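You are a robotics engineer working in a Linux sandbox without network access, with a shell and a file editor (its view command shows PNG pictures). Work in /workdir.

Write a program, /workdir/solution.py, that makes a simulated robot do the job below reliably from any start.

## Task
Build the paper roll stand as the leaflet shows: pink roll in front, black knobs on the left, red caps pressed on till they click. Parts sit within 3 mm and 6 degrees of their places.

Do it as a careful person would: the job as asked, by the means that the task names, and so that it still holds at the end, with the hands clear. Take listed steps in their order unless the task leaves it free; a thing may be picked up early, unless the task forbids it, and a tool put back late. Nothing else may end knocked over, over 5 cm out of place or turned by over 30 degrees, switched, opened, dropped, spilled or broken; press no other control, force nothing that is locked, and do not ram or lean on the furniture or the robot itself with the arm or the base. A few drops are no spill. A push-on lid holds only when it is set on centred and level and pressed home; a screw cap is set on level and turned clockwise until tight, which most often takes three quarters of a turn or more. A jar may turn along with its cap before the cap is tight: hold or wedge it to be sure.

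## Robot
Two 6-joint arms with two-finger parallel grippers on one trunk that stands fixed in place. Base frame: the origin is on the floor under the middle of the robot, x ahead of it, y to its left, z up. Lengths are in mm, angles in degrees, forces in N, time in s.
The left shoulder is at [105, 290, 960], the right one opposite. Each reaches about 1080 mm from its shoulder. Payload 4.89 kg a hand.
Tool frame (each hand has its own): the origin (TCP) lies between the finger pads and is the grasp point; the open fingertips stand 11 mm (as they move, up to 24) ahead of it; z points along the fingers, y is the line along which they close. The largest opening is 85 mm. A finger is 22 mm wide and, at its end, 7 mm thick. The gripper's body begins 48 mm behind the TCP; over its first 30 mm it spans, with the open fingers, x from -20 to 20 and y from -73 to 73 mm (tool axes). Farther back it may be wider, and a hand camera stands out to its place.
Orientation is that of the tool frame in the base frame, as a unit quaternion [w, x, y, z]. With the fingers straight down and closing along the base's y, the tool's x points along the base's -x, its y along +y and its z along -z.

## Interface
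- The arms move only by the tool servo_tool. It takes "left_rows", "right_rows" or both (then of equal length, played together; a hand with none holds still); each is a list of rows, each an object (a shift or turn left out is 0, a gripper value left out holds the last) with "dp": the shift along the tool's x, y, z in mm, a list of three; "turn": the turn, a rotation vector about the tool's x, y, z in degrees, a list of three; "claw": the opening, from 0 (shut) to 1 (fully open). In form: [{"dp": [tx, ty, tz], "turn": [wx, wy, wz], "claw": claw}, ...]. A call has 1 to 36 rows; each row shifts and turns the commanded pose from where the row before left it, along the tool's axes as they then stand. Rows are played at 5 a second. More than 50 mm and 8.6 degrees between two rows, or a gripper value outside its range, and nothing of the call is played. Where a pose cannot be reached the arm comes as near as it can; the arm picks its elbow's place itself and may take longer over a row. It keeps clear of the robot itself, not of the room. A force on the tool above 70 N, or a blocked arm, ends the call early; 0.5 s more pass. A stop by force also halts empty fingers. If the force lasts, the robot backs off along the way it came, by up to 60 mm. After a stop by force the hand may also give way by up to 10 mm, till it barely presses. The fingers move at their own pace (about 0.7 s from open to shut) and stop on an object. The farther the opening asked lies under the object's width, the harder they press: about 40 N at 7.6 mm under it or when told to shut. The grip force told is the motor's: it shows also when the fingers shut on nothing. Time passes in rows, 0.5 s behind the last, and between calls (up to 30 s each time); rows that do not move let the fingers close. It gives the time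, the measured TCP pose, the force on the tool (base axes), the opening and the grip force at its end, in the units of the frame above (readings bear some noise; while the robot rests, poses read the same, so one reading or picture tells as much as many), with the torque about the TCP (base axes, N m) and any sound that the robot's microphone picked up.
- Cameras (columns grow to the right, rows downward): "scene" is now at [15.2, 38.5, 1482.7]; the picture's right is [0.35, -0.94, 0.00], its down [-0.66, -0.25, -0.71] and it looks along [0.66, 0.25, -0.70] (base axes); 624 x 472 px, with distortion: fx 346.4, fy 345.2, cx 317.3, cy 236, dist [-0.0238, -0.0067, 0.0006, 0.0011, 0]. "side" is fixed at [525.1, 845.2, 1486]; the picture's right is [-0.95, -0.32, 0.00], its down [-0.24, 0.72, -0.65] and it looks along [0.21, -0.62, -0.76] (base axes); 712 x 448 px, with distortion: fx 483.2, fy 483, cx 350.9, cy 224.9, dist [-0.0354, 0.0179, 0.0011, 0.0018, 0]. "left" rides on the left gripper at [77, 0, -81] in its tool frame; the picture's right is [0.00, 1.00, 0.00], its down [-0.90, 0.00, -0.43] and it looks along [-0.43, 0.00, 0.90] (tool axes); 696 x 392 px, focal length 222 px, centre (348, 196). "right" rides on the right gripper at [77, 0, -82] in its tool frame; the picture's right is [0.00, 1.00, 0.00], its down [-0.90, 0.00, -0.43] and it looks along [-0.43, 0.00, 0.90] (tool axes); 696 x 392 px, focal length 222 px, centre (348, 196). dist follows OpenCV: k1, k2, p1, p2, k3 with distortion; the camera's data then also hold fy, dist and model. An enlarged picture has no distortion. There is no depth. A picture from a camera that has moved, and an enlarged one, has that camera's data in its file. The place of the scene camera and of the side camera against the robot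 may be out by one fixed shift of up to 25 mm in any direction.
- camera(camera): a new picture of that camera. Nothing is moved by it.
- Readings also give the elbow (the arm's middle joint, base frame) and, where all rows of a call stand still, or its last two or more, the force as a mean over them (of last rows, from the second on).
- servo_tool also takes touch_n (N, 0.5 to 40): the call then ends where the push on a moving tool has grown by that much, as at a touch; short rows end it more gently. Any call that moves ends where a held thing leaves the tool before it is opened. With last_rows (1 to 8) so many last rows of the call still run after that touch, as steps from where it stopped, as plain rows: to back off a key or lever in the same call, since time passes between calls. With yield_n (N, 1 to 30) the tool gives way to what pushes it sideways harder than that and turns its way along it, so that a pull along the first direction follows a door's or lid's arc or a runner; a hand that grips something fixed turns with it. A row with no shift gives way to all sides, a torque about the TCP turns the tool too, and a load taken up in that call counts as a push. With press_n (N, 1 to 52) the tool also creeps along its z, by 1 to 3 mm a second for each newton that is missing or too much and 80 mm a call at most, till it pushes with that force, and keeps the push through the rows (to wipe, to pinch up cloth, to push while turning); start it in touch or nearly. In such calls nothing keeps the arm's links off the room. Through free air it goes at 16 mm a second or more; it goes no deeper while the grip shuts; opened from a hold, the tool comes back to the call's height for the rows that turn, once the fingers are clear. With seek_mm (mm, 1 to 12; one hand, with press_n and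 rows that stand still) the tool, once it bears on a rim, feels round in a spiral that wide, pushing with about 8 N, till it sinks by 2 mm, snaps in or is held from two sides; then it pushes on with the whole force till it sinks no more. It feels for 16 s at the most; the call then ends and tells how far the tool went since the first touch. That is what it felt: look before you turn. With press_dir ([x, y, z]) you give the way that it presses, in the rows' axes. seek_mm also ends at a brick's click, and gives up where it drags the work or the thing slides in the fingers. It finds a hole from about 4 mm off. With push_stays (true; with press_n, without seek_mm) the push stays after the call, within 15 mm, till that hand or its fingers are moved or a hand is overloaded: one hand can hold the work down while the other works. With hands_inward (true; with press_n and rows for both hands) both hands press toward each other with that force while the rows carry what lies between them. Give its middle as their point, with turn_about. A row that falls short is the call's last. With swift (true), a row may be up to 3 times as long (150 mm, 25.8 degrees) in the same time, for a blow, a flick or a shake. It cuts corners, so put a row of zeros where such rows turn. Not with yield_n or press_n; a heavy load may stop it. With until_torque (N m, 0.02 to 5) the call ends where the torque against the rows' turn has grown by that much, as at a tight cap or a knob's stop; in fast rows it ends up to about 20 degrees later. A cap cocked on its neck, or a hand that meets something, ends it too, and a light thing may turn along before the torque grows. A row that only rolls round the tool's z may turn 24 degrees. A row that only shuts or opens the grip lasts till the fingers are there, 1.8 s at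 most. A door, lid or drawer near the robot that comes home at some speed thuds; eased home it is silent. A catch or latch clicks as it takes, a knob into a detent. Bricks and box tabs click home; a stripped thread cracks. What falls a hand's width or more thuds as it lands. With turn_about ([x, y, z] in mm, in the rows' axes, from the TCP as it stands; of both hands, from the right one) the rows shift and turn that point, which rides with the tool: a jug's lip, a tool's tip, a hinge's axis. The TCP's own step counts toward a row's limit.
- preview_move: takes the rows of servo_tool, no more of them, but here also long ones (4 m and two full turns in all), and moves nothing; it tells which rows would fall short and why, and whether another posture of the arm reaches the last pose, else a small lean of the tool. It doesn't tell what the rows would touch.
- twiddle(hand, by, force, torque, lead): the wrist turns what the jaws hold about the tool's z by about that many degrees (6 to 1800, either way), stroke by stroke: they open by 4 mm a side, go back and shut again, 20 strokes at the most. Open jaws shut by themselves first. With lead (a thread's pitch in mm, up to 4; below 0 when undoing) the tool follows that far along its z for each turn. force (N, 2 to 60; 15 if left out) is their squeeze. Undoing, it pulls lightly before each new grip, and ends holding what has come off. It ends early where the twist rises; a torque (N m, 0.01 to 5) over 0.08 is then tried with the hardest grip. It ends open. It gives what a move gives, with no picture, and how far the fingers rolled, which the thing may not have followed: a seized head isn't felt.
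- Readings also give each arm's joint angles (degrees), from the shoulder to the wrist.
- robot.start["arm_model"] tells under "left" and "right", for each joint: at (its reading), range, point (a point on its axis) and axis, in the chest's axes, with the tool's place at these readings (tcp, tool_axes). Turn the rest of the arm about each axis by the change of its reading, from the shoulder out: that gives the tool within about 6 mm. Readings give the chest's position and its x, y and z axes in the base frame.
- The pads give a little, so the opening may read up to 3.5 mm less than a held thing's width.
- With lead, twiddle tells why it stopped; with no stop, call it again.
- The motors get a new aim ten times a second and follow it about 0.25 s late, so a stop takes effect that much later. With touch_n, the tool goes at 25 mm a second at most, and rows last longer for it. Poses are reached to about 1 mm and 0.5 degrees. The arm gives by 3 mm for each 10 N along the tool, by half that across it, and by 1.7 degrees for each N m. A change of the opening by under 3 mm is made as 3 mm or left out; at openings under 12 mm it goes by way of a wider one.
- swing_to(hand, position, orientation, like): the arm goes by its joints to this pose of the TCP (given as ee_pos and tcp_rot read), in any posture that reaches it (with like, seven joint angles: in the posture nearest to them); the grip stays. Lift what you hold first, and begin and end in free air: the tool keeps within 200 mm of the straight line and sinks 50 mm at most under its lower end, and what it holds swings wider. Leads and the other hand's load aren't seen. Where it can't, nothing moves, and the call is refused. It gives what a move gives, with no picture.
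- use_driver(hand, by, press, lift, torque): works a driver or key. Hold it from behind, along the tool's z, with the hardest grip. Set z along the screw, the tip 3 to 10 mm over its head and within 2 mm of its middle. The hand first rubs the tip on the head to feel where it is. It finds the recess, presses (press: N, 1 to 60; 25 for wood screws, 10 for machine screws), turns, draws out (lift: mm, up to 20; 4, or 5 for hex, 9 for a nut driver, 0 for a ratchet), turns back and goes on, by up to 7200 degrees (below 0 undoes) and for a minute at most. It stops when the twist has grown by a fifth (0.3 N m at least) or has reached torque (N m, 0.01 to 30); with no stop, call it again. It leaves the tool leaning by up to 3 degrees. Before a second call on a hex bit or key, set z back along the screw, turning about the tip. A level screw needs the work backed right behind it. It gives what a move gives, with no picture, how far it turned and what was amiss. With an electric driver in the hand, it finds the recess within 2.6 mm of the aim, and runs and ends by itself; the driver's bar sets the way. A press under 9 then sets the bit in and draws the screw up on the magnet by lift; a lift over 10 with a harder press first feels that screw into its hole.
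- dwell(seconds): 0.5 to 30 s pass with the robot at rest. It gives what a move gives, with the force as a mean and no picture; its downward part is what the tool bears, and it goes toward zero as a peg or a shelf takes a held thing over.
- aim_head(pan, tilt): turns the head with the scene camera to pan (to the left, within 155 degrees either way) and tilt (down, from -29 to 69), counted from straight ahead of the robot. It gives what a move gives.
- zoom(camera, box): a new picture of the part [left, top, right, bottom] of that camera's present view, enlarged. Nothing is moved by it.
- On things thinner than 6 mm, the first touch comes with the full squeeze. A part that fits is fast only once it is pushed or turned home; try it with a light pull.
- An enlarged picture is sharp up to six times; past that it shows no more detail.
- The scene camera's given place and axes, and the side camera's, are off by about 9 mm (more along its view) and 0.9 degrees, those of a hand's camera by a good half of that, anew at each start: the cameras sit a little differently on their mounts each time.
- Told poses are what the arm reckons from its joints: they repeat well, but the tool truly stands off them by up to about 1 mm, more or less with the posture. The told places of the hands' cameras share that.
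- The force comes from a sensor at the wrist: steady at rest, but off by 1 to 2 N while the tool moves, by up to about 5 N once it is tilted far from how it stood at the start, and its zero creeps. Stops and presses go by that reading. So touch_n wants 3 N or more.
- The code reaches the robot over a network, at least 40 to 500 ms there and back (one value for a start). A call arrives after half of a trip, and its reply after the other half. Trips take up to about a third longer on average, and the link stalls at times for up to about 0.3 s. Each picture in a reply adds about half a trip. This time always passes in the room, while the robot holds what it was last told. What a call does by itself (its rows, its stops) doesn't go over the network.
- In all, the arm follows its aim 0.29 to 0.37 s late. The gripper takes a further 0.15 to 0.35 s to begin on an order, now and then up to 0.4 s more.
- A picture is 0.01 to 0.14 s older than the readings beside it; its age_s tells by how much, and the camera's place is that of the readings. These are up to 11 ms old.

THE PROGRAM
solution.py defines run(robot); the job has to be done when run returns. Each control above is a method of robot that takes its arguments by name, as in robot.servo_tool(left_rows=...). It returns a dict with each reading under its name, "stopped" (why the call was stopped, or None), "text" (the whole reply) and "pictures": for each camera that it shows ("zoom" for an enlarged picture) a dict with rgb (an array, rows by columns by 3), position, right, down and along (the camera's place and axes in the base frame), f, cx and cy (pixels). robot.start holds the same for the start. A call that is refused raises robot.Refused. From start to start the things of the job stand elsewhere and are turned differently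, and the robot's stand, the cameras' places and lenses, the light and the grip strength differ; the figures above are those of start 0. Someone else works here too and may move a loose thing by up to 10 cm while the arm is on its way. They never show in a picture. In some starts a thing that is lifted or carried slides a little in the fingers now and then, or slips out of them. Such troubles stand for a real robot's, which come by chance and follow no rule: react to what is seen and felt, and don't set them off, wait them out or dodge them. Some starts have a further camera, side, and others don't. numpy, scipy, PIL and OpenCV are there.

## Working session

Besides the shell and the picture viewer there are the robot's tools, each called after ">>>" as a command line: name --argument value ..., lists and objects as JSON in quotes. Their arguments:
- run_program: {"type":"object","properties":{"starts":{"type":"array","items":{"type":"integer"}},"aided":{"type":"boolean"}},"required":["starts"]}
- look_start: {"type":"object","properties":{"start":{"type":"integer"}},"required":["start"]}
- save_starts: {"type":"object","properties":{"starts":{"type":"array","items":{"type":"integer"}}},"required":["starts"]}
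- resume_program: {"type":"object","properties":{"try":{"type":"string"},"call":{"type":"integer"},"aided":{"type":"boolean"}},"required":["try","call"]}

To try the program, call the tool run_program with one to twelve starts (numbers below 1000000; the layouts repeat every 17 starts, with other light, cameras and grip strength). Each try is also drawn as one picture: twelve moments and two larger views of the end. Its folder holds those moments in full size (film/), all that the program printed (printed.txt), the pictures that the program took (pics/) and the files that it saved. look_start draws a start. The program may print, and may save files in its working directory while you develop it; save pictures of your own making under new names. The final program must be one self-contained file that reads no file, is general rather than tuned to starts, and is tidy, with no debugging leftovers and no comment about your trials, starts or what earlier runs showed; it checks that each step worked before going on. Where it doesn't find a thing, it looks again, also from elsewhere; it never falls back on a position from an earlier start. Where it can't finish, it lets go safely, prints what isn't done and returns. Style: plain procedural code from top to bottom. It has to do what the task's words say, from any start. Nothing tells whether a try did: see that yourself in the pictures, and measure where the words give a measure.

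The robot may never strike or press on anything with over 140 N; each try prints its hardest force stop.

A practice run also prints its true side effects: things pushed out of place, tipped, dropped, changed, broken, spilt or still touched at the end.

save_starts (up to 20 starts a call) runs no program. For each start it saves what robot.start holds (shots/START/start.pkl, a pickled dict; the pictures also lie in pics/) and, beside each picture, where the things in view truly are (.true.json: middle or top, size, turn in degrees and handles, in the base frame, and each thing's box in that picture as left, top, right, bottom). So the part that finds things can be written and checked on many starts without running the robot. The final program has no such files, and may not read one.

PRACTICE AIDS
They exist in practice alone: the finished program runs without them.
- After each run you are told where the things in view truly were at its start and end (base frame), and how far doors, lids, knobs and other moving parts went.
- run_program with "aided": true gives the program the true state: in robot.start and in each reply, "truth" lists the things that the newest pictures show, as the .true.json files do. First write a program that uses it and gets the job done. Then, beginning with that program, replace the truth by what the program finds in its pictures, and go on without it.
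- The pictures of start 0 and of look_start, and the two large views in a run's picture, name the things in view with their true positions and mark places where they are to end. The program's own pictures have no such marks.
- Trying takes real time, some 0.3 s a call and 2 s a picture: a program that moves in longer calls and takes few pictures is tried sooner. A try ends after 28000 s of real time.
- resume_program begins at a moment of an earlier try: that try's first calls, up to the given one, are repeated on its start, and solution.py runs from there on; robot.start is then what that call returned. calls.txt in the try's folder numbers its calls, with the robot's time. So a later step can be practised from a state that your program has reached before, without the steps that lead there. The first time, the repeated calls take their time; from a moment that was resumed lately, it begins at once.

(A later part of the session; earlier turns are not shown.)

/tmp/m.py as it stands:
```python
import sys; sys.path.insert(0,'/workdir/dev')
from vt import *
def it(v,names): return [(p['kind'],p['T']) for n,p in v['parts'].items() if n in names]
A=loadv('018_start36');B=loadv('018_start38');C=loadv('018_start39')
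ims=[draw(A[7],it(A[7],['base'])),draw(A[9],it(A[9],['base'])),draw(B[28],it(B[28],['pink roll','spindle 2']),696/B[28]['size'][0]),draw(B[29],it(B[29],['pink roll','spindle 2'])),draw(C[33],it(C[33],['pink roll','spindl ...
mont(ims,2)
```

```bash
cd /workdir; cat src/e_looking.py
```

```text
# ---------------------------------------------------------------- keeping track of the parts

NAMES = {'base': ['base'], 'bar': ['bar 1', 'bar 2'], 'pink': ['pink roll'], 'side': ['side 1', 'side 2'],
         'brown': ['brown roll'], 'spindle': ['spindle 1', 'spindle 2'], 'cap': ['cap 1', 'cap 2']}
ROLLS = NAMES['pink'] + NAMES['brown']
KIND = {name: kind for kind, names in NAMES.items() for name in names}
FACE = np.array([[(middle + x, -100, z) for x in range(-26, 27, 2) for z in range(13, 22)]  # the label and its flanks
                 for middle in (0, -66, 66)], float)


def pose_of(name):
    return W['parts'][name]['T']


def middle_of(name):
    return apply(pose_of(name), np.mean(BOUNDS[KIND[name]], 0))


def set_stand(T):
    """Enters a new pose of the base; the parts that are built in go along."""
    change = T @ inv(pose_of('base'))
    for name in ['base', *W['built']]:
        W['parts'][name]['T'] = change @ pose_of(name)


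def set_table(height):
    """Enters a better height of the table; what lies loose on it goes along."""
    change = shift(0, 0, height - W['table'])
    for name in W['parts'].keys() - {'base', *W['built'], *W['left']['load'], *W['right']['load']}:
        W['parts'][name]['T'] = change @ pose_of(name)
    W.update({'table': height, 'table frame': change @ W['table frame']})


def looking_down(hand, target, lean, swing):
    """The tool pointing down, leaning out toward the target and swung about its own axis."""
    out = unit((target - shoulder(hand)) * [1, 1, 0])
    return turn(np.cross(Z, out), -lean) @ turn(Z, swing) @ frame([0, 0, 0], -Z, np.cross(Z, out))


def view_pose(hand, target, height, aside, points):
    """A free pose of the hand whose camera looks down at the target from about that height and sees the points."""
    best, least = None, np.inf
    for lift, lean, swing in itertools.product((0, 50, 110), (0, 12, 25, 38), (0, -35, 35, -70, 70, -100, 100)):
        T = looking_down(hand, target, lean, aside + swing)
        sight = T[:3, :3] @ unit([-0.25, 0, 1])
        T[:3, 3] = target - sight * (height + lift) / -sight[2] - T[:3, :3] @ MOUNT[:3, 3]
        unseen = 0 if points is None else hidden(planned_view(hand, T), points, None).mean()
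        if unseen < least and spare_reach(hand, T) > 10 and clearance(hand, T, 85, W[hand]['load']) > 20:
            best, least = T, unseen
    if best is None:
        raise Trouble(f'the {hand} hand has no place to look from')
    return best


def look_from_above(hand, target, height, aside=0.0, points=None):
    travel(hand, view_pose(hand, np.asarray(target, float), height, aside, points), 85)
    return snap(hand, points)


def track(name, views, freedom=ON_TABLE, far=15, angle=6, axes=None):
    """Corrects a part's pose from the views; false if it is not seen near where it was."""
    kind = KIND[name]
    axes = shift(middle_of(name)) if axes is None else axes
    T, agree = fit_widely(kind, pose_of(name), views, freedom, [name], axes, far, angle)
    log('track', name, (inv(pose_of(name)) @ T)[:3, 3], rotvec(inv(pose_of(name)) @ T), agree, 'view', views[0].get('id'))  # DEV
    if agree < GOOD_FIT[kind]:
        return False
    W['parts'][name]['T'] = T
    return True


def track_stand(view):
    """Corrects the pose of the stand from a view, seeking farther if it is in doubt; false if it is not seen.

    What tilt the view shows is the camera's: 'levelled' gets the camera's pose that goes with the level stand.
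    """
    stand, seen, best = pose_of('base'), None, 0.0
    for far, angle in ((0, 0), (15, 6), (120, 36)):
        T = fit_widely('stand', stand, [view], ON_TABLE, None, stand, far, angle)[0]
        T, agree = fit('stand', T, [view], ANY_WAY, None, T, (2.5, 1.5, 1, 1))
        log('stand', (inv(stand) @ T)[:3, 3], rotvec(inv(stand) @ T), agree, 'view', view.get('id'))  # DEV
        if agree > best + 0.05 and T[2, 2] > np.cos(np.radians(1.5)) and abs(T[2, 3] - W['table']) < 4:
            seen, best = T, agree
        if best > 0.7:
            break
    if best < 0.58:
        return False
    pivot = np.clip(apply(inv(seen), view['tool'][:3, 3]), [-95, -75, 0], [95, 75, 50])
    set_stand(shift(apply(seen, pivot)) @ turn(Z, heading(seen[:, 0])) @ shift(-pivot))
    set_table((W['table'] + pose_of('base')[2, 3]) / 2)
    view['levelled'] = pose_of('base') @ inv(seen) @ view['T']
    return True


def find_stand(hand):
    """Looks at the stand from above, from more places if need be; gives the view that shows it."""
    for x, y, height, aside in ((0, 0, 250, 0), (0, -80, 330, 40), (0, -80, 330, -40), (90, 0, 330, 0), (-90, 0, 330, 0)):
        view = look_from_above(hand, pose_of('base')[:3, 3] + W['table frame'][:3, :3] @ [x, y, 40], height, aside)
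        if track_stand(view):
            return view
    raise Trouble('the stand was not found')


def hover(hand, tool, opening=None):
    """Goes to the pose that tool() gives over the stand, and makes sure there that the stand is where it was."""
    for _ in range(4):
        stand = pose_of('base')
        travel(hand, tool(), opening)
        view = snap(hand)
        if not track_stand(view):
            if W[hand]['load']:
                break
            find_stand(hand)
        elif apart(stand, pose_of('base'))[0] < 5:
            return view
    raise Trouble('the stand is not where it was')


def track_in_hand(hand, name, views, freedom=IN_PINCH):
    """Measures how a part lies between the fingers."""
    arm, kind = W[hand], KIND[name]
    T, agree = fit_widely(kind, pose_of(name), views, freedom, [name], arm['T'], 18, 21)
    if kind == 'bar':  # it is seen edge on, so a slide counts only if it shows clearly
        as_gripped = fit(kind, pose_of(name), views, FIXED, [name], reaches=(1.5,))
        log('   as gripped', as_gripped[1], 'full', agree)  # DEV
        T, agree = as_gripped if as_gripped[1] > agree - 0.3 else (T, agree)
    change = inv(arm['T']) @ T @ inv(arm['load'][name])
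    log('in hand', name, change[:3, 3], rotvec(change), agree, 'view', views[0].get('id'))  # DEV
    if agree < GOOD_FIT[kind]:
        raise Trouble(f'{name} is not seen as it should lie in the fingers')
    for held in arm['load']:
        arm['load'][held] = change @ arm['load'][held]
        W['parts'][held]['T'] = arm['T'] @ arm['load'][held]


def mark_surroundings():
    """Keeps the hands off the rests, the leaflet behind the base and whatever stands beside the kit."""
    parts, table = W['parts'], W['table frame']
    for rest, names in (('rest', NAMES['spindle']), ('cradle', ROLLS)):
        middle = np.mean([middle_of(name) for name in names], 0)
        parts[rest] = {'kind': rest, 'T': shift(*middle[:2], W['table']) @ turn(Z, heading(pose_of(names[0])[:, 0]))}
    parts['leaflet'] = {'kind': 'leaflet', 'T': table @ shift(0, 140, 0)}
    points = np.vstack([apply(inv(table) @ p['T'], SKIN[p['kind']]) for p in parts.values() if p['kind'] in EDGES])
    low, high = W['extent'] = points.min(0), points.max(0)
    W['hull'] = ConvexHull(apply(table, np.vstack([points, (low[0], 120, 0), (high[0], 120, 0)]))[:, :2]).equations
    parts['things on the right'] = {'kind': 'neighbours', 'T': table @ shift(high[0] + 70, 0, 0)}
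    parts['things on the left'] = {'kind': 'neighbours', 'T': table @ shift(low[0] - 120, 0, 0) @ turn(Z, 180)}


def label_pose(hand, T, height):
    """A free pose of the hand whose camera sees the front face of a base at T; None if there is none."""
    face = apply(T, FACE.reshape(-1, 3)[::8])
    out = unit((face.mean(0) - shoulder(hand)) * [1, 1, 0])
    for slope, back, lean, swing in itertools.product((0.7, 0.45), (40, 120, 200), (0, 15, 30), (0, -45, 45, -90, 90)):
        tool = looking_down(hand, face.mean(0), lean, swing)
        tool[:3, 3] = face.mean(0) + height * (Z - slope * T[:3, 1]) - back * out - tool[:3, :3] @ MOUNT[:3, 3]
        if (unit(apply(tool, MOUNT[:3, 3]) - face.mean(0)) @ -T[:3, 1] > 0.3 and spare_reach(hand, tool) > 10
                and hidden(planned_view(hand, tool), face, ['base']).mean() < 0.05 and clearance(hand, tool, 85) > 20):
            return tool
    return None


def label_brightness(hand, T, height):
    """How much brighter the middle of the front face of a base at T is than its flanks; None if it cannot be seen."""
    tool = label_pose(hand, T, height)
    if tool is None:
        return None
    travel(hand, tool, 85)
    view = snap(hand, apply(T, FACE.reshape(-1, 3)))
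    blue = sample(view, view['image'], project(view, apply(T, FACE))[0])[..., 2] / W[hand]['white'][2]
    log('label', np.percentile(blue[0], 70), np.median(blue[1]), np.median(blue[2]), 'view', view.get('id'))  # DEV
    return np.percentile(blue[0], 70) - min(np.median(blue[1]), np.median(blue[2]))


def find_front(hand):
    """Turns the base's frame so that the face with the label is its front."""
    faces = sorted((pose_of('base') @ turn(Z, a) for a in (0, 180)), key=lambda T: T[:3, 1] @ (shoulder(hand) - T[:3, 3]))
    for height in (230, 290, 190):
        blank = []
        for k, T in enumerate(faces):
            mark = label_brightness(hand, T, height) if T[:3, 1] @ W['table frame'][:3, 1] > -0.85 else None
            if mark is not None and mark > 0.15:
                return set_stand(T)
            blank += [k] * int(mark is not None and mark < 0.07)
        if len(blank) == 1:
            return set_stand(faces[1 - blank[0]])
    raise Trouble('the label on the base was not found')


def find_base_roughly():
    """The base as the head camera shows it, turning the head if need be."""
    picture = W['robot'].start['pictures']['scene']
    for pan in (None, 0, 40, -40, 80, -80):
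        if pan is not None:
            call('aim_head', pan=pan, tilt=42)
            picture = call('camera', camera='scene')['pictures']['scene']
        view = make_view(picture)
        view['white'] = table_white([view])
        if search('base', ['base'], [view], [450, 0], 750, step=6):
            return W['parts'].pop('base')['T']
    raise Trouble('the base was not found')


def table_frame(base):
    """At the base, square to it, with y away from the robot."""
    away = heading(base[:3, 3])
    return shift(*base[:2, 3], W['table']) @ turn(Z, away + wrap(heading(base[:3, 0]) - away, 90) - 90)


def park(hand):
    travel(hand, frame(shoulder(hand) + [400, 0, 140], -Z, Y), 85)


def take_over(hand):
    """Gets the other hand out of the way, and lets this one's camera see the colour of the table."""
    park(other(hand))
    if 'white' not in W[hand]:
        W[hand]['white'] = table_white([look_from_above(hand, apply(W['table frame'], [0, -40, 0]), 280)])


def survey():
    """Finds the whole kit with the hand that is nearer to it."""
    rough = find_base_roughly()
    hand = min(HANDS, key=lambda h: norm(rough[:3, 3] - shoulder(h)))
    park(other(hand))
    for h in HANDS:
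        for _ in range(3):
            if calibrate_camera(h):
                break
            slide(h, shift(-40, 0, 20) @ W[h]['aim'])
        else:
            raise Trouble(f'the {h} camera does not show the fingers')
    table, views = table_frame(rough), []
    spots = [(-260, -100, 230), (0, -100, 230), (200, -100, 230)]
    for more in (spots, [(-330, -180, 220), (330, -180, 220)], [(-130, -220, 260), (130, -220, 260), (0, -30, 300)]):
        for spot in more:
            travel(hand, drawn_in(hand, frame(apply(table, spot), -Z, -table[:3, 0]), 20), 85)
            views.append(snap(hand))
        W[hand]['white'] = table_white(views)
        for kind, names in NAMES.items():
            missing = [name for name in names if name not in W['parts']]
            if missing and search(kind, missing, views, table[:3, 3], 520) == ['base']:
                W['parts']['base']['T'] = fit('base', pose_of('base'), views, ON_LEVEL)[0]
                W['table'] = pose_of('base')[2, 3]
                log('table', W['table'])  # DEV
        if all(name in W['parts'] for name in KIND):
            break
    else:
        raise Trouble('not found: ' + ', '.join(name for name in KIND if name not in W['parts']))
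    for name in KIND:
        track(name, views, ON_LEVEL if 'roll' in name else ON_TABLE, far=0, angle=0)
    W['table frame'] = table_frame(pose_of('base'))
    mark_surroundings()
    find_front(hand)
    W['hands'] = hand, other(hand)
```

```bash
cd /workdir; cat src/z_main.py; ls runs | tail -20
```

```text
# ---------------------------------------------------------------- the job

def start_up(robot):
    W.update(robot=robot, parts={}, built=[], places={}, threaded={}, lost=[], table=740.0,
             model=robot.start['arm_model'], chest=np.array(robot.start['chest position']))
    for hand in HANDS:
        W[hand] = {'load': {}, 'samples': 1, 'mount': MOUNT}
    take_in(robot.start)
    for hand in HANDS:
        W[hand]['aim'] = W[hand]['T']


def free_hands():
    """Puts back what the hands hold and lifts them off the work."""
    for hand in HANDS:
        arm = W[hand]
        if arm['load']:
            try:
                slide(hand, raised(hand, arm['aim'], max(0, 30 - room_at(hand, arm['aim']))), 8)
                lay_down(hand, next(iter(arm['load'])), arm['taken from'])
            except Trouble:
                W['lost'] += list(arm['load'])
                if arm['load']:
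                    slide(hand, shift(0, 0, W['table'] - arm['T'][2, 3]) @ arm['aim'], 5, touch_n=4)
        if arm['load'] or arm['T'][2, 3] < W['table'] + 150:
            let_go(hand, 8 if arm['load'] or arm['opening'] > 2 else 0, W['table'] + 170 - arm['T'][2, 3])


def seek_missing(views, middle, radius):
    """Looks in the views for the parts that have no entry, however they lie."""
    for kind, names in NAMES.items():
        for roll, spindle in itertools.product(ROLLS, names if kind == 'spindle' else ()):
            fitting = W['threaded'].get(roll, spindle) == spindle and roll in W['parts'] and spindle not in W['parts']
            if fitting and find_knob(roll, spindle, views) is not None:
                W['threaded'][roll] = spindle
        missing = [name for name in names if name not in W['parts']]
        found = search(kind, missing, views, middle, radius, True) if missing else []
        W['threaded'] = {roll: spindle for roll, spindle in W['threaded'].items() if spindle not in found}


def find_again(hand):
    """Seeks the lost parts, and any that they have knocked, from more and more places."""
    lost, W['lost'], views = W['lost'], [], []
    last = np.r_[middle_of(lost[0])[:2], W['table']]
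    near = [name for name in KIND if name not in ['base', *W['built'], *lost] and norm(middle_of(name) - last) < 170]
    for spots, radius in (([(60, 20), (-60, -100)], 200), ([(190, -60), (-190, 0)], 330), ([(340, 0), (-340, -60)], 520)):
        for x, y in spots:
            try:
                views.append(look_from_above(hand, last + W['table frame'][:3, :3] @ [x, y, 0], 280))
            except Trouble:
                continue
        old = {name: W['parts'].pop(name) for name in set(lost)}
        for name in near:
            if not (track(name, views, far=0) and colour_agrees(KIND[name], pose_of(name), views, 0)):
                old[name] = W['parts'].pop(name)
        seek_missing(views, last, radius)
        lost, near = [name for name in old if name not in W['parts']], []
        W['parts'].update({name: old[name] for name in lost})
        if not lost:
            break


def take_stock():
    """After a mishap: finds the stand and whatever is not where it was."""
    hand = W['hands'][0]
    take_over(hand)
    find_stand(hand)
    if W['lost']:
        find_again(hand)


def persist(step, *arguments):
    for attempt in range(6):
        try:
            if attempt:
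                free_hands()
            if attempt and 'hands' in W:
                take_stock()
            return step(*arguments)
        except Trouble as trouble:
            log('TROUBLE', trouble)  # DEV
            print(f'{step.__name__}: {trouble}')
            if attempt == 5 or DEV.get('strict'):  # DEV
                raise  # DEV
            if attempt == 5:
                raise


def frame_needs():
    hand = W['hands'][0]
    return [(hand, [(shift(s * SIDE_X, 0, SIDE_Z) @ G, cost) for G, cost in side_grips()]) for s in BOTH] + [
        (hand, [(shift(0, s * BAR_Y, BAR_Z) @ G, cost) for G, cost in bar_grips()]) for s in BOTH]


def roll_needs():
    return [(W['hands'][0], [(shift(0, AXLE_Y, AXLE_Z + 50) @ G, cost) for G, cost in roll_grips()[:42]])]


def check_stand():
    """Measures the finished stand, but for the bars: the rolls hide them, and they were measured as they went in."""
    names = [name for name in W['built'] if KIND[name] != 'bar']
    out = [name for name, off in zip(names, inspect(W['hands'][0], names)) if off > 3]
    if out:
        raise Trouble('out of place: ' + ', '.join(out))


def build():
    persist(survey)
    persist(bring_within_reach, frame_needs(), False)
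    for s in BOTH:
        persist(build_in, 'side', shift(s * SIDE_X, 0, SIDE_Z), side_grips(), 14)
    for s in (1, -1):
        persist(build_in, 'bar', shift(0, s * BAR_Y, BAR_Z), bar_grips(), 20)
    save_state('frame')  # DEV
    persist(bring_within_reach, cap_needs() + roll_needs(), True)
    save_state('moved')  # DEV
    for roll, y in (('pink roll', -AXLE_Y), ('brown roll', AXLE_Y)):
        persist(hang_roll, roll, y)
        persist(push_home, roll)
        save_state(roll[0])  # DEV
    for roll in ('brown roll', 'pink roll'):
        persist(press_cap, roll)
    save_state('caps')  # DEV
    take_over(W['hands'][0])
    for roll in ('brown roll', 'pink roll'):
        persist(centre, roll)
    persist(check_stand)


def run(robot):
    start_up(robot)
    try:
        build()
        print('The stand is built.')
    except Trouble as trouble:
        left_out = [name for name in KIND if name not in ['base', *W['built']]]
        print(f'Not finished: {trouble}.  Parts not built in:', ', '.join(left_out) or 'none')
        free_hands()
023_start77
024_start0
024_start13
024_start16
024_start8
025_start12
025_start13
025_start2
026_start100
026_start101
026_start102
026_start103
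026_start104
026_start105
026_start106
026_start107
026_start108
026_start109
026_start110
026_start111
```

```bash
cd /workdir; cat src/f_handling.py
```

```text
# ---------------------------------------------------------------- gripping, seating and dragging

SPINDLE_GRIP = 60  # from the knob
PROBES = {'side': (0,), 'bar': (0, 2, -2, 4, -4, 6, -6)}  # shifts along the stand at which a part is tried


def pinch(width, pad_middle, z, y, cost):
    """A grip (the tool's pose in the part's frame) both ways round, by a spot 12 mm behind the fingertips."""
    origin = np.array(pad_middle, float) - unit(z) * (fingertip(width) - 12)
    return [(frame(origin, z, s * np.array(y, float)), cost) for s in BOTH]


def leaning(angle, toward):
    """Downward, leaning by that angle toward a level direction."""
    return np.sin(np.radians(angle)) * np.array(toward, float) - np.cos(np.radians(angle)) * Z


def side_grips():
    return [grip for lean in (0, -12, 12, -24, 24, -36, 36) for y in (0, -12, 12) for z, cost in ((76, 0), (84, 2))
            for grip in pinch(20, (0, y, z), leaning(lean, Y), X, abs(lean) / 8 + abs(y) / 6 + cost)]


def post_grips():
    """Grips on a side's middle post, at a slant, so that it can be taken lying and set down standing."""
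    grips = []
    for s, lean in itertools.product(BOTH, (45, 35, 55, 25, 10, -5, -20, -35)):
        z = leaning(90 - lean, -s * X)
        tip = np.array([s * (11 * abs(z[2]) - 8.5), 0, 71.5 + 11 * abs(z[0])])
        grips += pinch(POST, tip - 12 * z, z, Y, 3 + abs(lean - 45) / 15)
    return grips


def bar_grips():
    return [grip for lean in (0, -15, 15, -30, 30) for x in (0, -20, 20, -40, 40, -55, 55, -75, 75)
            for grip in pinch(12, (x, 0, 16.5 + abs(lean) / 9), leaning(lean, X), Y, abs(lean) / 6 + abs(x) / 12)]


def end_grips(angle, end):
    """Grips near one end of a bar that lies rolled over by that angle."""
    width, height = (22, 7.5) if angle % 180 else (12, 5.5)
    return [(shift(0, 0, 11) @ turn(X, -angle) @ G, cost + extra)
            for lean in (0, -15, 15, -30, 30, -42, 42) for x, extra in ((45, 0), (58, 0), (95, 6))
            for G, cost in pinch(width, (end * x, 0, height + abs(lean) / 8), leaning(lean, X), Y, abs(lean) / 6)]


def roll_grips():
    """Grips near the middle, then some at the ends for a roll that lies awkwardly."""
    ways = [*itertools.product((0, -10, 10, -20, 20), (0, -12, 12, -24, 24, -36, 36), (0, -20, 20), (4, 7)),
            *itertools.product((0, -20, 20), (0, -24, 24, -45, 45), (-52, 52), [4])]
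    return [(turn(X, swing) @ G, cost + abs(swing) / 5 + (height - 4) / 1.5) for swing, lean, x, height in ways
            for G, cost in pinch(52, (x, 0, height * np.cos(np.radians(lean))), leaning(lean, X), Y,
                                 abs(lean) / 8 + x * x / 200)]


def spindle_grips(any_way=False):
    """Grips on the shaft that let the camera sight along it from behind the knob, or any that can move it."""
    ways = list(itertools.product((0, -15, 15, -30, 30), (23, 19, 30) + (0, -15, -30) * any_way, [SPINDLE_GRIP], (4, 7)))
    ways += list(itertools.product((0, -25, 25), (0, -25, 25), (16, 110, 160), [5])) * any_way
    return [(turn(X, swing) @ G, cost + abs(swing) / 5 + (height - 4) / 2) for swing, lean, x, height in ways
            for G, cost in pinch(16, (x, 0, height), leaning(lean, X), Y, abs(lean - 23) / 6 + abs(x - SPINDLE_GRIP) / 8)
            if any_way or G[0, 0] < 0]


def cap_grips(any_way=False):
    """Grips at a slant, so that a cap can be taken standing and pressed on, or any that can move it."""
    tips = [(40, 10.6, -8.4, 0), (30, 9, -9.5, 1.5), (50, 11.9, -7.1, 1.5), (50, 11.9, -4.4, 5), (60, 13, -5.5, 6)]
    grips = []
    for slant, x, depth, cost in tips + [(90, 11, -9, 6), (130, 10.1, -4.4, 6)] * any_way:
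        z = leaning(90 - slant, -X)
        grips += [(G, cost + 3 * (G[2, 0] < 0)) for G, cost in pinch(26, [x, 0, depth] - 12 * z, z, Y, cost)]
    return grips + [(turn(X, s * 20) @ shift(0, 0, 5) @ G, cost + 6) for s in BOTH for G, cost in grips[-4:-2] * any_way]


def jaws(name, G):
    """The width of a part in a grip, and how much farther the fingers may open there."""
    if KIND[name] == 'side' and abs(G[1, 1]) > 0.7:
        return POST, 4
    return 22 if KIND[name] == 'bar' and abs(G[2, 1]) > 0.7 else WIDTH[KIND[name]], 12


def reach_cost(hand, T, lift=45):
    """What it costs to work at T and just above it; infinite if that is out of reach."""
    spare, roll = posture(hand, T)[:2]
    spare = min(spare, posture(hand, shift(0, 0, lift) @ T)[0])
    if spare < 8 or abs(roll) > 160:
        return np.inf
    return max(0, 35 - spare) / 8 + max(0, abs(roll) - 100) / 20 + abs(roll) / 200


def same_poses(name, T=None):
    """The poses to grip a part from that leave it as it lies; a round part gets its z upward."""
    T = pose_of(name) if T is None else T
    if KIND[name] in ('side', 'bar'):
        return [T]
    if abs(T[2, 0]) > 0.7:
        return [T @ turn(X, a) for a in range(0, 360, 20)]
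    across = np.cross(Z, T[:3, 0])
    return [frame(T[:3, 3], np.cross(T[:3, 0], across), across)]


def choose_grip(hand, name, grips, goals, skip=(), spot=None):
    """The best way to take a part from where it lies, or from that spot, to one of the goals; None if there is none.

    Gives the cost, the grip, the part's pose to start from, the goal and the opening to come with.
    """
    starts, options = same_poses(name, spot), []
    for G, cost in grips:
        takes = [(reach_cost(hand, T @ G), T) for T in starts if (T @ G)[2, 2] < -0.3]
        takes = [take for take in takes if take[0] < np.inf]
        puts = [(reach_cost(hand, T @ G) + extra, T) for T, extra in goals] if takes else []
        options += [(cost + a + b, G, start, goal) for a, start in takes for b, goal in puts if b < np.inf]
    best, known = None, {}

    def room(T, opening):
        key = T.round(2).tobytes()
        if key not in known:
            known[key] = clearance(hand, T, opening, [name, *skip], 8)
        return known[key]

    for cost, G, start, goal in sorted(options, key=lambda option: option[0]):
        if best and cost > best[0]:
            break
        width, spare = jaws(name, G)
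        taking = room(start @ G, width + 5)
        putting = room(goal @ G, width + 5) if taking > -1 else -1
        cost += 2 * (max(0, 3 - taking) + max(0, 2 - putting))
        if putting > -1 and (not best or cost < best[0]):
            best = cost, G, start, goal, width + min(spare, 5 + np.clip(taking - 1, 0, 6))
    if spot is None and len(grips) > 1: log('grip', name, len(options), *([best[0], best[1][:3, 3], 'z', (best[2] @ best[1])[:3, 2], 'room', room(best[2] @ best[1], 0), room(best[3] @ best[1], 0)] if best else ['none']))  # DEV
    return best


def raised(hand, T, height):
    return drawn_in(hand, shift(0, 0, height) @ T, 3)


def close_on(hand, width):
    set_fingers(hand, max(0, width - 9))
    log('closed', W[hand]['opening'], 'F', W[hand]['force'], W['reply'][hand + '_grip_force'])  # DEV
    if not width - 4 < W[hand]['opening'] < width + 2:
        raise Trouble('the grip missed')


def let_go(hand, gap=6.0, height=50):
    """Opens the fingers a little and lifts them off."""
    arm = W[hand]
    set_fingers(hand, arm['opening'] + min([gap] + [jaws(name, inv(T))[1] + 1 for name, T in arm['load'].items()]))
    arm['load'] = {}
    slide(hand, raised(hand, arm['aim'], height), 15)


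def able_hands(name, grips, goals, skip=()):
    return [hand for hand in W['hands'] if choose_grip(hand, name, grips, goals, skip)]


def hand_for(name, grips, goals, skip=()):
    """A hand that can take a part to one of the goals, made ready for it."""
    hands = able_hands(name, grips, goals, skip)
    if not hands:
        raise Trouble(f'neither hand can take {name} where it is to go')
    take_over(hands[0])
    return hands[0]


def pick_up(hand, name, grips, goals, skip=(), riders=(), lift=40):
    """Takes a part, after a last look at it, with a grip that suits one of the goals; gives that goal's number."""
    kind = KIND[name]
    choice = choose_grip(hand, name, grips, goals, [*skip, *riders])
    if choice is None:
        raise Trouble(f'{name} cannot be gripped where it lies')
    G, start, goal, opening = choice[1:]
    W['parts'][name]['T'] = start
    travel(hand, raised(hand, start @ G, 55), 60 if kind in ('side', 'bar', 'spindle') else 85)
    views = [snap(hand)]
    seen = track(name, views, ON_TABLE[:2] if abs(start[2, 0]) > 0.7 else ON_TABLE)
    grip = pose_of(name) @ G
    for rider in riders:
        W['parts'][rider]['T'] = pose_of(name) @ inv(start) @ pose_of(rider)
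    moved = max(apart(start @ G, grip)) > (2.5 if kind == 'bar' else 6)
    if moved or not seen or not colour_agrees(kind, pose_of(name), views, 0):
        W['lost'] += [name, *riders]
        raise Trouble(f'{name} is not where it was')
    slide(hand, drawn_in(hand, shift(42 * unit(Z - grip[2, 1] * grip[:3, 1])) @ grip, 3), opening=opening)
    if slide(hand, grip, 5, touch_n=6) and apart(W[hand]['T'], grip)[0] > 3:
        W['lost'] += [name, *riders]
        raise Trouble(f'the fingers met something on their way to {name}')
    close_on(hand, jaws(name, G)[0])
    into_hand = inv(W[hand]['T'] @ shift(0, (inv(W[hand]['T']) @ grip)[1, 3], 0))
    W[hand].update({'load': {held: into_hand @ pose_of(held) for held in (name, *riders)},
                    'held width': W[hand]['opening'], 'taken from': pose_of(name)})
    if slide(hand, raised(hand, grip, lift), 10):
        raise Trouble(f'{name} could not be lifted')
    log('lifted', name, 'F', W[hand]['force'], W['reply'][hand + '_wrist_torque'])  # DEV
    return next(k for k, (T, _) in enumerate(goals) if T is goal)


def tool_for(hand, name, T):
    return T @ inv(W[hand]['load'][name])


def lay_down(hand, name, T):
    """Sets the held part down at T and lets go of it."""
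    travel(hand, raised(hand, tool_for(hand, name, T), 30))
    try:
        track_in_hand(hand, name, [snap(hand)])
    except Trouble:
        W['lost'] += list(W[hand]['load'])
    slide(hand, tool_for(hand, name, shift(0, 0, 20 if name in W['lost'] else 8) @ T), 10)
    slide(hand, tool_for(hand, name, shift(0, 0, -5) @ T), 3, touch_n=4)
    change, held = T @ inv(pose_of(name)), list(W[hand]['load'])
    poses = [change @ pose_of(n) for n in held]
    let_go(hand, 10, 60)
    for n, pose in zip(held, poses):
        W['parts'][n]['T'] = pose


def put_away(hand, name, T):
    """Lays the held part down at T and looks where it has come to rest."""
    lay_down(hand, name, T)
    set_fingers(hand, 85)
    if not track(name, [snap(hand)], far=25, angle=12):
        W['lost'].append(name)
        raise Trouble(f'{name} did not stay where it was laid')


def move_to_table(name, grips, spots):
    """Takes a part to one of the spots; gives that spot's number."""
    hand = hand_for(name, grips, spots)
    k = pick_up(hand, name, grips, spots)
    put_away(hand, name, spots[k][0])
    return k


def beyond_table(points):
    """How far the points reach out of the part of the table between the kit and the leaflet."""
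    return max(0, (points[:, :2] @ W['hull'][:, :2].T + W['hull'][:, 2]).max())


def centred(name, lie):
    return shift(-apply(lie, SKIN[KIND[name]]).mean(0) * [1, 1, 0]) @ lie


def free_spots(name, lie, hands=HANDS):
    """The roomiest poses on the table, near one of the hands, for a part that rests in the given way, with costs."""
    lie = centred(name, lie)
    points, spots = apply(lie, SKIN[KIND[name]][::7]), []
    for yaw in range(0, 360, 45):
        options = []
        for x, y in itertools.product(range(-360, 361, 40), range(-260, 101, 20)):
            T = W['table frame'] @ shift(x, y, 0) @ turn(Z, yaw)
            out, far = beyond_table(apply(T, points)), min(norm((T[:3, 3] - shoulder(hand))[:2]) for hand in hands)
            if out < 35 and beyond_table(T[None, :3, 3]) < 12 and far < 980:
                gap = gap_to_parts(apply(T, points), [name], 80)
                cost = (80 - gap) / 8 + out / 5 + np.hypot(x, y) / 200 + max(0, far - 860) / 15
                options += [(T @ lie, cost)] * int(gap > 15)
        spots += sorted(options, key=lambda option: option[1])[:2]
    return spots


def board_spots(name, lie):
    """Free poses on the base board for a part that rests in the given way, with their costs."""
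    poses = [pose_of('base') @ shift(x, 0, 24) @ turn(Z, yaw) @ centred(name, lie)
             for x in (-25, 25) for yaw in range(0, 360, 30)]
    gaps = [gap_to_parts(apply(T, SKIN[KIND[name]]), [name, 'base'], 40) for T in poses]
    return [(T, (40 - gap) / 8) for T, gap in zip(poses, gaps) if gap > 8]


def serving(name, spots, hands, grips, goals, skip=()):
    """Those spots from which one of the hands can take a part on to a goal, with the cost of that added."""
    ways = [[way[0] for way in (choose_grip(hand, name, grips, goals, skip, T) for hand in hands) if way] for T, _ in spots]
    return [(T, cost + min(onward)) for (T, cost), onward in zip(spots, ways) if onward]


def stand_up(name, grips, goals):
    """Stands a fallen side up on the base board, after laying it there first if it lies awkwardly."""
    upright = serving(name, board_spots(name, np.eye(4)), W['hands'], grips, goals)
    if not able_hands(name, post_grips(), upright):
        flat = board_spots(name, shift(0, 0, 10) @ turn(Y, -90 * np.sign(pose_of(name)[2, 0])))
        move_to_table(name, post_grips(), serving(name, flat, W['hands'], post_grips(), upright))
    move_to_table(name, post_grips(), upright)


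def meeting_poses(giver, angle, new_angle):
    """Poses of a bar between the hands, with its face that is up toward the giver and the next toward the taker."""
    side = np.sign(shoulder(giver)[1])
    faces = frame([0, 0, 0], turn(X, -angle)[:3, 2], turn(X, -new_angle)[:3, 2])
    T = frame([0, 0, 0], Z + side * Y, Z - side * Y) @ inv(faces)
    return [(shift(x, 0, W['table'] + 230) @ turn(Z, yaw) @ T, abs(yaw) / 25) for x in (520, 600) for yaw in (0, -25, 25)]


def turn_over(name, grips, goals):
    """Gives a fallen bar a quarter turn toward upright by passing it from one hand to the other."""
    angle = 90 * round(np.degrees(np.arctan2(*pose_of(name)[2, 1:3])) / 90)
    new_angle = 0 if angle % 180 else 90
    for giver, end in itertools.product(W['hands'], BOTH):
        taker, giving, taking = other(giver), end_grips(angle, end), end_grips(new_angle, -end)
        spots = free_spots(name, LIES['bar'][new_angle // 90][0], [taker])
        spots = spots if new_angle else serving(name, spots, W['hands'], grips, goals)
        meetings = serving(name, meeting_poses(giver, angle, new_angle), [taker], taking, spots)
        if choose_grip(giver, name, giving, meetings):
            break
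    else:
        raise Trouble(f'{name} cannot be turned over')
    take_over(taker)
    take_over(giver)
    meeting = meetings[pick_up(giver, name, giving, meetings)][0]
    G, _, spot = choose_grip(taker, name, taking, spots, (), meeting)[1:4]
    travel(giver, tool_for(giver, name, meeting))
    track_in_hand(giver, name, [snap(giver)])
    grip = pose_of(name) @ G
    travel(taker, grip @ shift(0, 0, -55), 45)
    if slide(taker, grip, 5, touch_n=6) and apart(W[taker]['T'], grip)[0] > 3:
        raise Trouble(f'the fingers met something on their way to {name}')
    close_on(taker, jaws(name, G)[0])
    W[taker].update({'load': {name: inv(G)}, 'held width': W[taker]['opening'], 'taken from': spot})
    W[giver]['load'] = {}
    set_fingers(giver, 45)
    slide(giver, W[giver]['aim'] @ shift(0, 0, -70))
    park(giver)
    put_away(taker, name, spot)


def seat(hand, name, place, depth):
    """Lowers the held part by that depth into its place on the stand, feeling for the way in if need be."""
    def goal(height, along=0.0):
        return tool_for(hand, name, pose_of('base') @ shift(along, 0, height) @ place)

    def short():
        return (W[hand]['T'] - goal(0))[2, 3]

    for attempt in range(5):
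        track_in_hand(hand, name, [hover(hand, lambda: goal(depth + 20))])
        slide(hand, goal(depth + 4), 10)
        for along in PROBES.get(KIND[name], (0, 2, -2)):
            if along:
                slide(hand, shift(0, 0, 4) @ W[hand]['T'])
                slide(hand, goal(short(), along), 3, touch_n=6)
            slide(hand, goal(-5, along), 3, touch_n=5)
            log('seat', name, along, (inv(place) @ inv(pose_of('base')) @ pose_of(name))[:3, 3], W[hand]['force'])  # DEV
            if short() < (6 if 'roll' in name else 2.5):
                return
        if attempt and KIND[name] == 'side':
            play(hand, [W[hand]['aim']] * 3, press_n=10, seek_mm=4, press_dir=(W[hand]['T'][:3, :3].T @ -Z).tolist())
            log('seek', name, (inv(place) @ inv(pose_of('base')) @ pose_of(name))[:3, 3])  # DEV
            if short() < 2.5:
                return
        slide(hand, shift(0, 0, depth + 20 - short()) @ W[hand]['T'], 8)
    raise Trouble(f'{name} does not go into its place')


def enter(name, place):
    """Notes that a part is built in."""
    W['parts'][name]['T'] = pose_of('base') @ place
    W['places'][name] = place
    W['built'] = [n for n in W['built'] if n != name] + [name]


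def on_stand(name):
    """A part's pose in the stand's frame."""
    return inv(pose_of('base')) @ pose_of(name)


def misfit(name, views):
    """Measures a built-in part; gives how far its worse end lies from its place, infinite if it is not seen."""
    place, kind = pose_of('base') @ W['places'][name], KIND[name]
    freedom = np.eye(6)[{'side': [2, 0, 1, 5, 4, 3], 'bar': [2, 4]}.get(kind, [0, 2, 1])]
    if not track(name, views, freedom, axes=place @ shift(np.mean(BOUNDS[kind], 0))):
        return np.inf
    ends = np.array(BOUNDS[kind])
    return norm(apply(pose_of(name), ends) - apply(place, ends), axis=1).max()


def inspect(hand, names, doubt=2.0):
    """The misfits of built-in parts, seen from two sides and, where that leaves a doubt, from more."""
    views, corners = [], np.array(list(itertools.product((-115, 115), (-85, 85), (20, 105))))
    for x, y, aside in ((-70, -120, 0), (120, 0, 0), (-130, 10, -30), (70, -130, 30)):
        target = pose_of('base')[:3, 3] + W['table frame'][:3, :3] @ [x, y, 60]
        view = look_from_above(hand, target, 220, aside, apply(pose_of('base'), corners))
        if not track_stand(view):
            view = find_stand(hand)
        views.append((view, inv(pose_of('base')) @ view['levelled']))
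        if len(views) > 1:
            misfits = [misfit(name, [dict(v, T=pose_of('base') @ T) for v, T in views]) for name in names]
            log('misfits', dict(zip(names, np.round(misfits, 1).tolist())))  # DEV
            if max(misfits) < doubt:
                break
    return misfits


def build_in(kind, place, grips, depth):
    """Takes one of two like parts, a fallen one first, and lowers it into the place."""
    def urgency(name):
        if pose_of(name)[2, 2] > 0.99 and pose_of(name)[2, 3] < W['table'] + 5:
            return 1 if able_hands(name, grips, goals) else 2, norm(middle_of(name) - goals[0][0][:3, 3])
        holds = post_grips() if kind == 'side' else [g for a in (90, 180, 270) for s in BOTH for g in end_grips(a, s)]
        return 0 if able_hands(name, grips + holds, [(pose_of(name), 0)]) else 3, -middle_of(name)[2]

    goals = [(pose_of('base') @ place @ turn(Z, a), 0) for a in (0, 180)]
    name = min((name for name in NAMES[kind] if name not in W['built']), key=urgency)
    for _ in range(3):
        if able_hands(name, grips, goals):
            break
        if pose_of(name)[2, 2] < 0.8:
            (stand_up if kind == 'side' else turn_over)(name, grips, goals)
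        else:
            holds = grips + (post_grips() if kind == 'side' else end_grips(0, 1) + end_grips(0, -1))
            move_to_table(name, holds, serving(name, free_spots(name, np.eye(4)), W['hands'], grips, goals))
    hand = hand_for(name, grips, goals)
    place = place @ turn(Z, 180 * pick_up(hand, name, grips, goals))
    seat(hand, name, place, depth)
    let_go(hand)
    enter(name, place)
    off = inspect(hand, [name])[0]
    if off > 3:
        W['built'].remove(name)
        W['lost'] += [name] * int(off == np.inf)
        raise Trouble(f'{name} does not sit in its place')
    enter(name, place)
```

```bash
cd /workdir; cut -c1-220 runs/026_start101/log.txt | grep -v '^ *[0-9.]* *\(stand\|route\)' | head -120; ls runs/026_start101; cat dev/vt.py dev/m.py
```

```text
[0|0] search base [ 749.64 -495.63  740.  ] up [0. 0. 1.] [0.89 0.88 0.88 0.88 0.88 0.88 0.6  0.6  0.55 0.49]
[6|2] camera left [-2.43 -3.79 -9.6 ] [ 0.09 -0.07  0.26] 0.99
[6|3] camera right [-3.36 -4.43 -0.23] [ 0.45 -0.3  -0.21] 0.98
[18|9] search base [ 746.84 -496.72  740.  ] up [0. 0. 1.] [0.76 0.66 0.34 0.31 0.27 0.26 0.24 0.24 0.22 0.21]
[18|9] table 740.23
[18|9] search bar 1 [ 622.55 -332.94  740.23] up [0. 0. 1.] [0.55 0.52 0.36 0.26 0.22]
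[18|9] search bar 2 [ 601.25 -455.03  740.23] up [0. 0. 1.] [0.52 0.36 0.26 0.22]
[18|9] search pink roll [1008.23 -367.33  776.  ] up [0. 0. 1.] [0.57 0.57 0.39 0.33 0.23 0.23 0.22 0.22 0.21 0.19]
[18|9] search side 1 [ 609.77 -612.03  740.23] up [0. 0. 1.] [0.7  0.63 0.63 0.52 0.46 0.3  0.27 0.26 0.25 0.23]
[18|9] search side 2 [ 524.11 -620.1   740.23] up [0. 0. 1.] [0.71 0.7  0.3  0.27 0.26 0.25 0.23]
[18|9] search brown roll [ 944.28 -405.86  776.46] up [0. 0. 1.] [0.65 0.65 0.41 0.41 0.34 0.27]
[18|9] search spindle 1 [ 914.64 -114.39  762.23] up [0. 0. 1.] [0.54 0.54 0.54 0.54 0.54 0.49 0.48 0.47 0.44 0.44]
[18|9] search spindle 2 [ 956.92 -137.42  762.23] up [0. 0. 1.] [0.49 0.48 0.47 0.38 0.36 0.35 0.35 0.35 0.34 0.33]
[18|9] search cap 1 [ 544.62 -751.3   740.23] up [1. 0. 0.] [0.77 0.7  0.41 0.4  0.36 0.  ]
[18|9] search cap 2 [ 461.05 -721.92  740.23] up [1. 0. 0.] [0.7  0.41 0.4  0.36 0.  ]
[18|9] track base [-0. -0.  0.] [ 0.  0. -0.] 0.76 view 3
[18|9] track bar 1 [ 0. -0.  0.] [ 0.  0. -0.] 0.55 view 3
[18|9] track bar 2 [0.01 0.   0.  ] [0. 0. 0.] 0.52 view 3
[18|9] track pink roll [-0.02  0.01 -0.17] [ 0.    0.   -0.01] 0.63 view 3
[18|9] track side 1 [ 0. -0.  0.] [0. 0. 0.] 0.7 view 3
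[18|9] track side 2 [-0.   -0.01  0.  ] [0. 0. 0.] 0.71 view 3
[18|9] track brown roll [ 0.   -0.01 -0.01] [0.   0.   0.01] 0.65 view 3
[18|9] track spindle 1 [-0.02 -0.02  0.  ] [0.   0.   0.09] 0.55 view 3
[18|9] track spindle 2 [-0.04  0.02  0.  ] [0.   0.   0.05] 0.49 view 3
[18|9] track cap 1 [ 0. -0. -0.] [-0. -0. -0.] 0.77 view 3
[18|9] track cap 2 [ 0. -0. -0.] [0. 0. 0.] 0.7 view 3
[41|11] label 0.84 0.28 0.26 view 6
[41|11] grip side 1 84 0.19 [ 0.    0.   88.15] z [ 0.  0. -1.] room 8 8
[41|11] grip side 1 0 none
[41|11] grip side 2 84 0.18 [ 0.    0.   88.15] z [ 0.  0. -1.] room 7.33 8
[41|11] grip side 2 0 none
[41|11] grip side 1 84 0.19 [ 0.    0.   88.15] z [ 0.  0. -1.] room 8 8
[41|11] grip side 1 0 none
[41|11] grip side 1 84 0.19 [ 0.    0.   88.15] z [ 0.  0. -1.] room 8 8
[41|11] grip side 1 0 none
[44|12] grip side 1 84 0.19 [ 0.    0.   88.15] z [ 0.  0. -1.] room 8 8
[46|14] track side 1 [-0.31 -1.36  0.  ] [ 0.    0.   -0.02] 0.8 view 7
[51|16]     right {'touch_n': 6} [ 610.8 -613.2  828.9] F [-0.2 -0.6  0.3] w 31.2 
[53|17] closed 20.1 F [-0.4 -0.9  0.6] 24.0
[55|18] lifted side 1 F [-0.4 -0.7 -1.9] [0.1, -0.07, -0.03]
[61|22] stand [ 0.56 -0.07 -0.01] [-0.46  0.52 -0.11] 0.95 view 8
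[61|22] in hand side 1 [-0.78  0.    3.46] [0.  0.7 0. ] 0.77 view 8
[66|24]     right {'touch_n': 5} [ 803.6 -436.9  842.1] F [-0.4  0.2  1. ] w 20.1 stopped in row 8 (right hand): the force on the tool changed by as much as was asked
[66|24] seat side 1 0 [ 0.6  -0.68 -0.92] [-0.4  0.2  1. ]
[72|28] stand [-0.75 -0.18 -2.56] [-0.38  0.04  0.26] 0.82 view 9
[76|30] stand [-0.45 -0.45  0.98] [-0.38  0.16 -0.18] 0.83 view 10
[76|30] track side 1 [ 0.15 -0.06 -0.05] [-0.01 -0.07 -0.05] 0.83 view 9
[76|30] misfits {'side 1': 0.1}
[76|30] grip side 2 54 0.12 [ 0.    0.   88.15] z [ 0.  0. -1.] room 8 8
[76|30] grip side 2 0 none
[76|30] grip side 2 54 0.12 [ 0.    0.   88.15] z [ 0.  0. -1.] room 8 8
[76|30] grip side 2 0 none
[76|30] grip side 2 54 0.12 [ 0.    0.   88.15] z [ 0.  0. -1.] room 8 8
[76|30] grip side 2 0 none
[78|31] grip side 2 54 0.12 [ 0.    0.   88.15] z [ 0.  0. -1.] room 8 8
[80|33] track side 2 [-0.62 -1.27 -0.  ] [0.   0.   0.08] 0.81 view 11
[85|35]     right {'touch_n': 6} [ 524.5 -622.1  827.9] F [-0.6 -0.6 -0.1] w 31.2 
[87|36] closed 20.1 F [-0.9 -0.2 -0.1] 23.8
[89|37] lifted side 2 F [-0.9 -0.7 -2.5] [0.1, -0.12, -0.01]
[92|39] stand [-0.24  0.03  0.52] [-0.33  0.23 -0.01] 0.81 view 12
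[92|39] in hand side 2 [-0.65 -0.    0.17] [0.   0.26 0.  ] 0.72 view 12
[96|41]     right {'touch_n': 5} [ 690.9 -558.4  838.2] F [-0.1 -1.  -0.1] w 20.1 stopped in row 8 (right hand): the force on the tool changed by as much as was asked
[96|41] seat side 2 0 [-0.63 -0.62 -0.15] [-0.1 -1.  -0.1]
[103|45] stand [ 0.28 -0.45 -1.8 ] [-0.33  0.03  0.19] 0.8 view 13
[106|47] stand [-0.71 -0.44  1.38] [-0.46  0.19 -0.14] 0.76 view 14
[106|47] track side 2 [ 0.09 -0.12 -0.11] [-0.06 -0.05  0.04] 0.79 view 13
[106|47] misfits {'side 2': 0.2}
[106|47] grip bar 1 180 0.57 [ 0.    0.   28.84] z [ 0.  0. -1.] room 6.59 8
[106|47] grip bar 1 0 none
[106|47] grip bar 2 180 2.31 [20.    0.   28.84] z [ 0.  0. -1.] room 4.68 8
[106|47] grip bar 2 0 none
[106|47] grip bar 2 180 2.31 [20.    0.   28.84] z [ 0.  0. -1.] room 4.68 8
[106|47] grip bar 2 0 none
[106|47] grip bar 2 180 2.31 [20.    0.   28.84] z [ 0.  0. -1.] room 4.68 8
[106|47] grip bar 2 0 none
[109|48] grip bar 2 180 2.31 [20.    0.   28.84] z [ 0.  0. -1.] room 4.68 8
[115|51] track bar 2 [-0.77 -1.42  0.  ] [ 0.    0.   -0.03] 0.91 view 15
[119|53]     right {'touch_n': 6} [ 615.9 -441.7  767.9] F [-0.1 -0.4 -0.3] w 20.5 
[121|54] closed 12.2 F [-0.3 -0.4 -0.3] 25.7
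[123|55] lifted bar 2 F [-0.6 -0.4 -1.4] [0.09, -0.1, -0.02]
[127|57]     right {} [ 744.9 -499.8  897.8] F [-0.3  0.  -0.2] w 2.7 stopped in row 7 (right hand): the held thing left the tool; the commanded pose is now the measured one
[127|57] TROUBLE bar 2 slipped out of the fingers
[134|62] stand [ 0.54 -0.5  -0.24] [-0.41 -0.01 -0.1 ] 0.78 view 16
[139|66] search bar 2 [ 637.93 -496.11  799.14] up [ 0.01 -0.    1.  ] [0.25 0.22 0.21 0.16 0.15]
[150|70] search bar 2 [ 666.94 -480.93  783.96] up [-0.04  0.02  1.  ] [0.18 0.17 0.16 0.15]
[166|74] search bar 2 [ 673.48 -476.66  782.09] up [-0.05  0.03  1.  ] [0.2  0.17 0.14 0.13 0.13 0.12 0.08]
[166|74] grip bar 1 180 none
[166|74] grip bar 1 0 none
[166|74] grip bar 2 90 0.66 [ 0.    0.   28.84] z [-0.  0. -1.] room 8 8
[166|74] grip bar 2 0 none
[166|74] grip bar 2 180 0.67 [ 0.    0.   28.84] z [-0.  0. -1.] room 8 8
[166|74] grip bar 2 0 none
[166|74] grip bar 2 180 0.67 [ 0.    0.   28.84] z [-0.  0. -1.] room 8 8
[166|74] grip bar 2 0 none
[177|75] grip bar 2 180 0.67 [ 0.    0.   28.84] z [-0.  0. -1.] room 8 8
[180|77] track bar 2 [18.87  4.08  0.01] [ 0.   -0.01 -3.7 ] 0.24 view 23
[180|77] TROUBLE bar 2 is not where it was
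[185|80] stand [ 0.15 -0.34  0.31] [-0.38 -0.03  0.01] 0.75 view 24
[190|84] search bar 2 [ 674.76 -467.21  803.15] up [ 0.07 -0.    1.  ] [0.27 0.25 0.23 0.21 0.16]
[201|88] search bar 2 [ 627.9  -339.34  739.55] up [0. 0. 1.] [0.37 0.29 0.22 0.19 0.19 0.16 0.16]
[201|88] grip bar 1 180 none
[201|88] grip bar 1 0 none
[201|88] grip bar 2 180 none
[201|88] grip bar 2 0 none
[201|88] grip bar 2 180 none
[201|88] grip bar 2 0 none
[201|88] grip bar 2 2436 none
[201|88] grip bar 2 0 none
[201|88] TROUBLE neither hand can take bar 2 where it is to go
[218|91] stand [-0.42 -0.67 -0.28] [-0.48  0.07 -0.07] 0.77 view 29
[218|91] grip bar 1 180 none
[218|91] grip bar 1 0 none
[218|91] grip bar 2 180 none
[218|91] grip bar 2 0 none
[218|91] grip bar 2 180 none
[218|91] grip bar 2 0 none
[218|91] grip bar 2 2436 none
[218|91] grip bar 2 0 none
[218|91] TROUBLE neither hand can take bar 2 where it is to go
[227|94] stand [ 0.18 -0.14  0.16] [-0.41  0.01  0.11] 0.77 view 30
calls.txt
film
film.png
log.txt
pics
printed.txt
solution.py
views.pkl
import pickle,sys,glob,numpy as np,cv2
sys.path.insert(0,'/workdir/dev')
import sol
from sol import *
def loadv(run):
    L=[]
    d=run if '/' in run else glob.glob(f'/workdir/runs/{run}*')[0]
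    with open(d+'/views.pkl','rb') as f:
        while True:
            try: v=pickle.load(f)
            except EOFError: break
            L.append(v)
    return L
def opened(v):
    if 'rgb' not in v:
        v['rgb']=cv2.imdecode(v['png'],1); v['image']=cv2.GaussianBlur(v['rgb'].astype(np.float32),(0,0),0.8)
    return v
def draw(v,items=(),s=1.0,gamma=0.8,label=None):
    v=opened(v)
    im=cv2.resize((255*(v['rgb']/255)**gamma).astype(np.uint8),None,fx=s,fy=s,interpolation=cv2.INTER_CUBIC if s>1 else cv2.INTER_AREA)
    for it in items:
        kind,T=it[:2]; col=it[2] if len(it)>2 else (0,255,0)
        P,D=outline(kind,T,v)
        for u in project(v,P)[0]: cv2.circle(im,tuple(np.round(((u+.5)*s-.5)*8).astype(int)),5,col,-1,cv2.LINE_AA,3)
    cv2.putText(im,str(v.get('id','') if label is None else label),(4,16),0,.55,(255,0,0),2)
    return im
def mont(ims,cols,path='/workdir/pics/a.png'):
    h=max(i.shape[0] for i in ims);w=max(i.shape[1] for i in ims)
    out=np.zeros((h*((len(ims)+cols-1)//cols),w*cols,3),np.uint8)
    for k,i in enumerate(ims): out[k//cols*h:k//cols*h+i.shape[0],k%cols*w:k%cols*w+i.shape[1]]=i
    cv2.imwrite(path,out[:,:,::-1])
def truthT(t,table=740):
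    c=np.array(t['centre']);n=t['name'];y=t['yaw']
    foot=shift(c[0],c[1],table)
    if n=='roll stand base': return 'base',foot@turn(Z,y)
    if n=='slotted side': return 'side',foot@turn(Z,y)
    if n=='notched bar': return 'bar',foot@turn(Z,y)
    if n.endswith('paper roll'): return n.split()[0],shift(c)@turn(Z,y+90)
    if n=='spindle cap': return 'cap',foot@turn(Y,-90)
    if n=='spindle':
        return 'spindle',shift(c)@turn(Z,wrap(y,180)-90)@shift(-91,0,0)
    if n=='spindle rest': return 'rest',foot@turn(Z,y+90)
    if n=='roll cradle': return 'cradle',foot@turn(Z,y+90)
    return None,None
def restore(L,i,hand=None):
    v=opened(L[i]); W.clear(); W.update(parts={n:dict(p) for n,p in v['parts'].items()},table=v['table'],built=[],lost=[]); DEV['log']=sys.stdout
    for h in HANDS:
        vs=[opened(u) for u in L[:12] if u['hand']==h and u['f']<230]
        W[h]={'white':table_white(vs[:3]) if vs else None,'load':{}}
    return v
"""python dev/m.py scale cols run:id:names ..."""
import sys; sys.path.insert(0,'/workdir/dev')
from vt import *
s=float(sys.argv[1]); ims=[]; C={}
for a in sys.argv[3:]:
    r,i,*n=a.split(':'); n=n[0].replace('_',' ').split(',') if n else []
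    L=C.setdefault(r,None) or C.__setitem__(r,loadv(r)) or C[r]; v=L[int(i)]
    w=L[min(v['id']+1,len(L)-1)] if 'next' in n else v
    ims.append(draw(v,[(p['kind'],p['T']) for k,p in w['parts'].items() if k in n or 'all' in n and p['kind'] in EDGES],s*696/v['size'][0],label=r[-2:]+':'+i))
mont(ims,int(sys.argv[2]))
```

```bash
cd /workdir; OMP_NUM_THREADS=1 python dev/m.py 0.9 2 026_start101:16 026_start101:17 026_start101:18 026_start101:23 026_start101:25 026_start101:26
```

```text
(no output)
```

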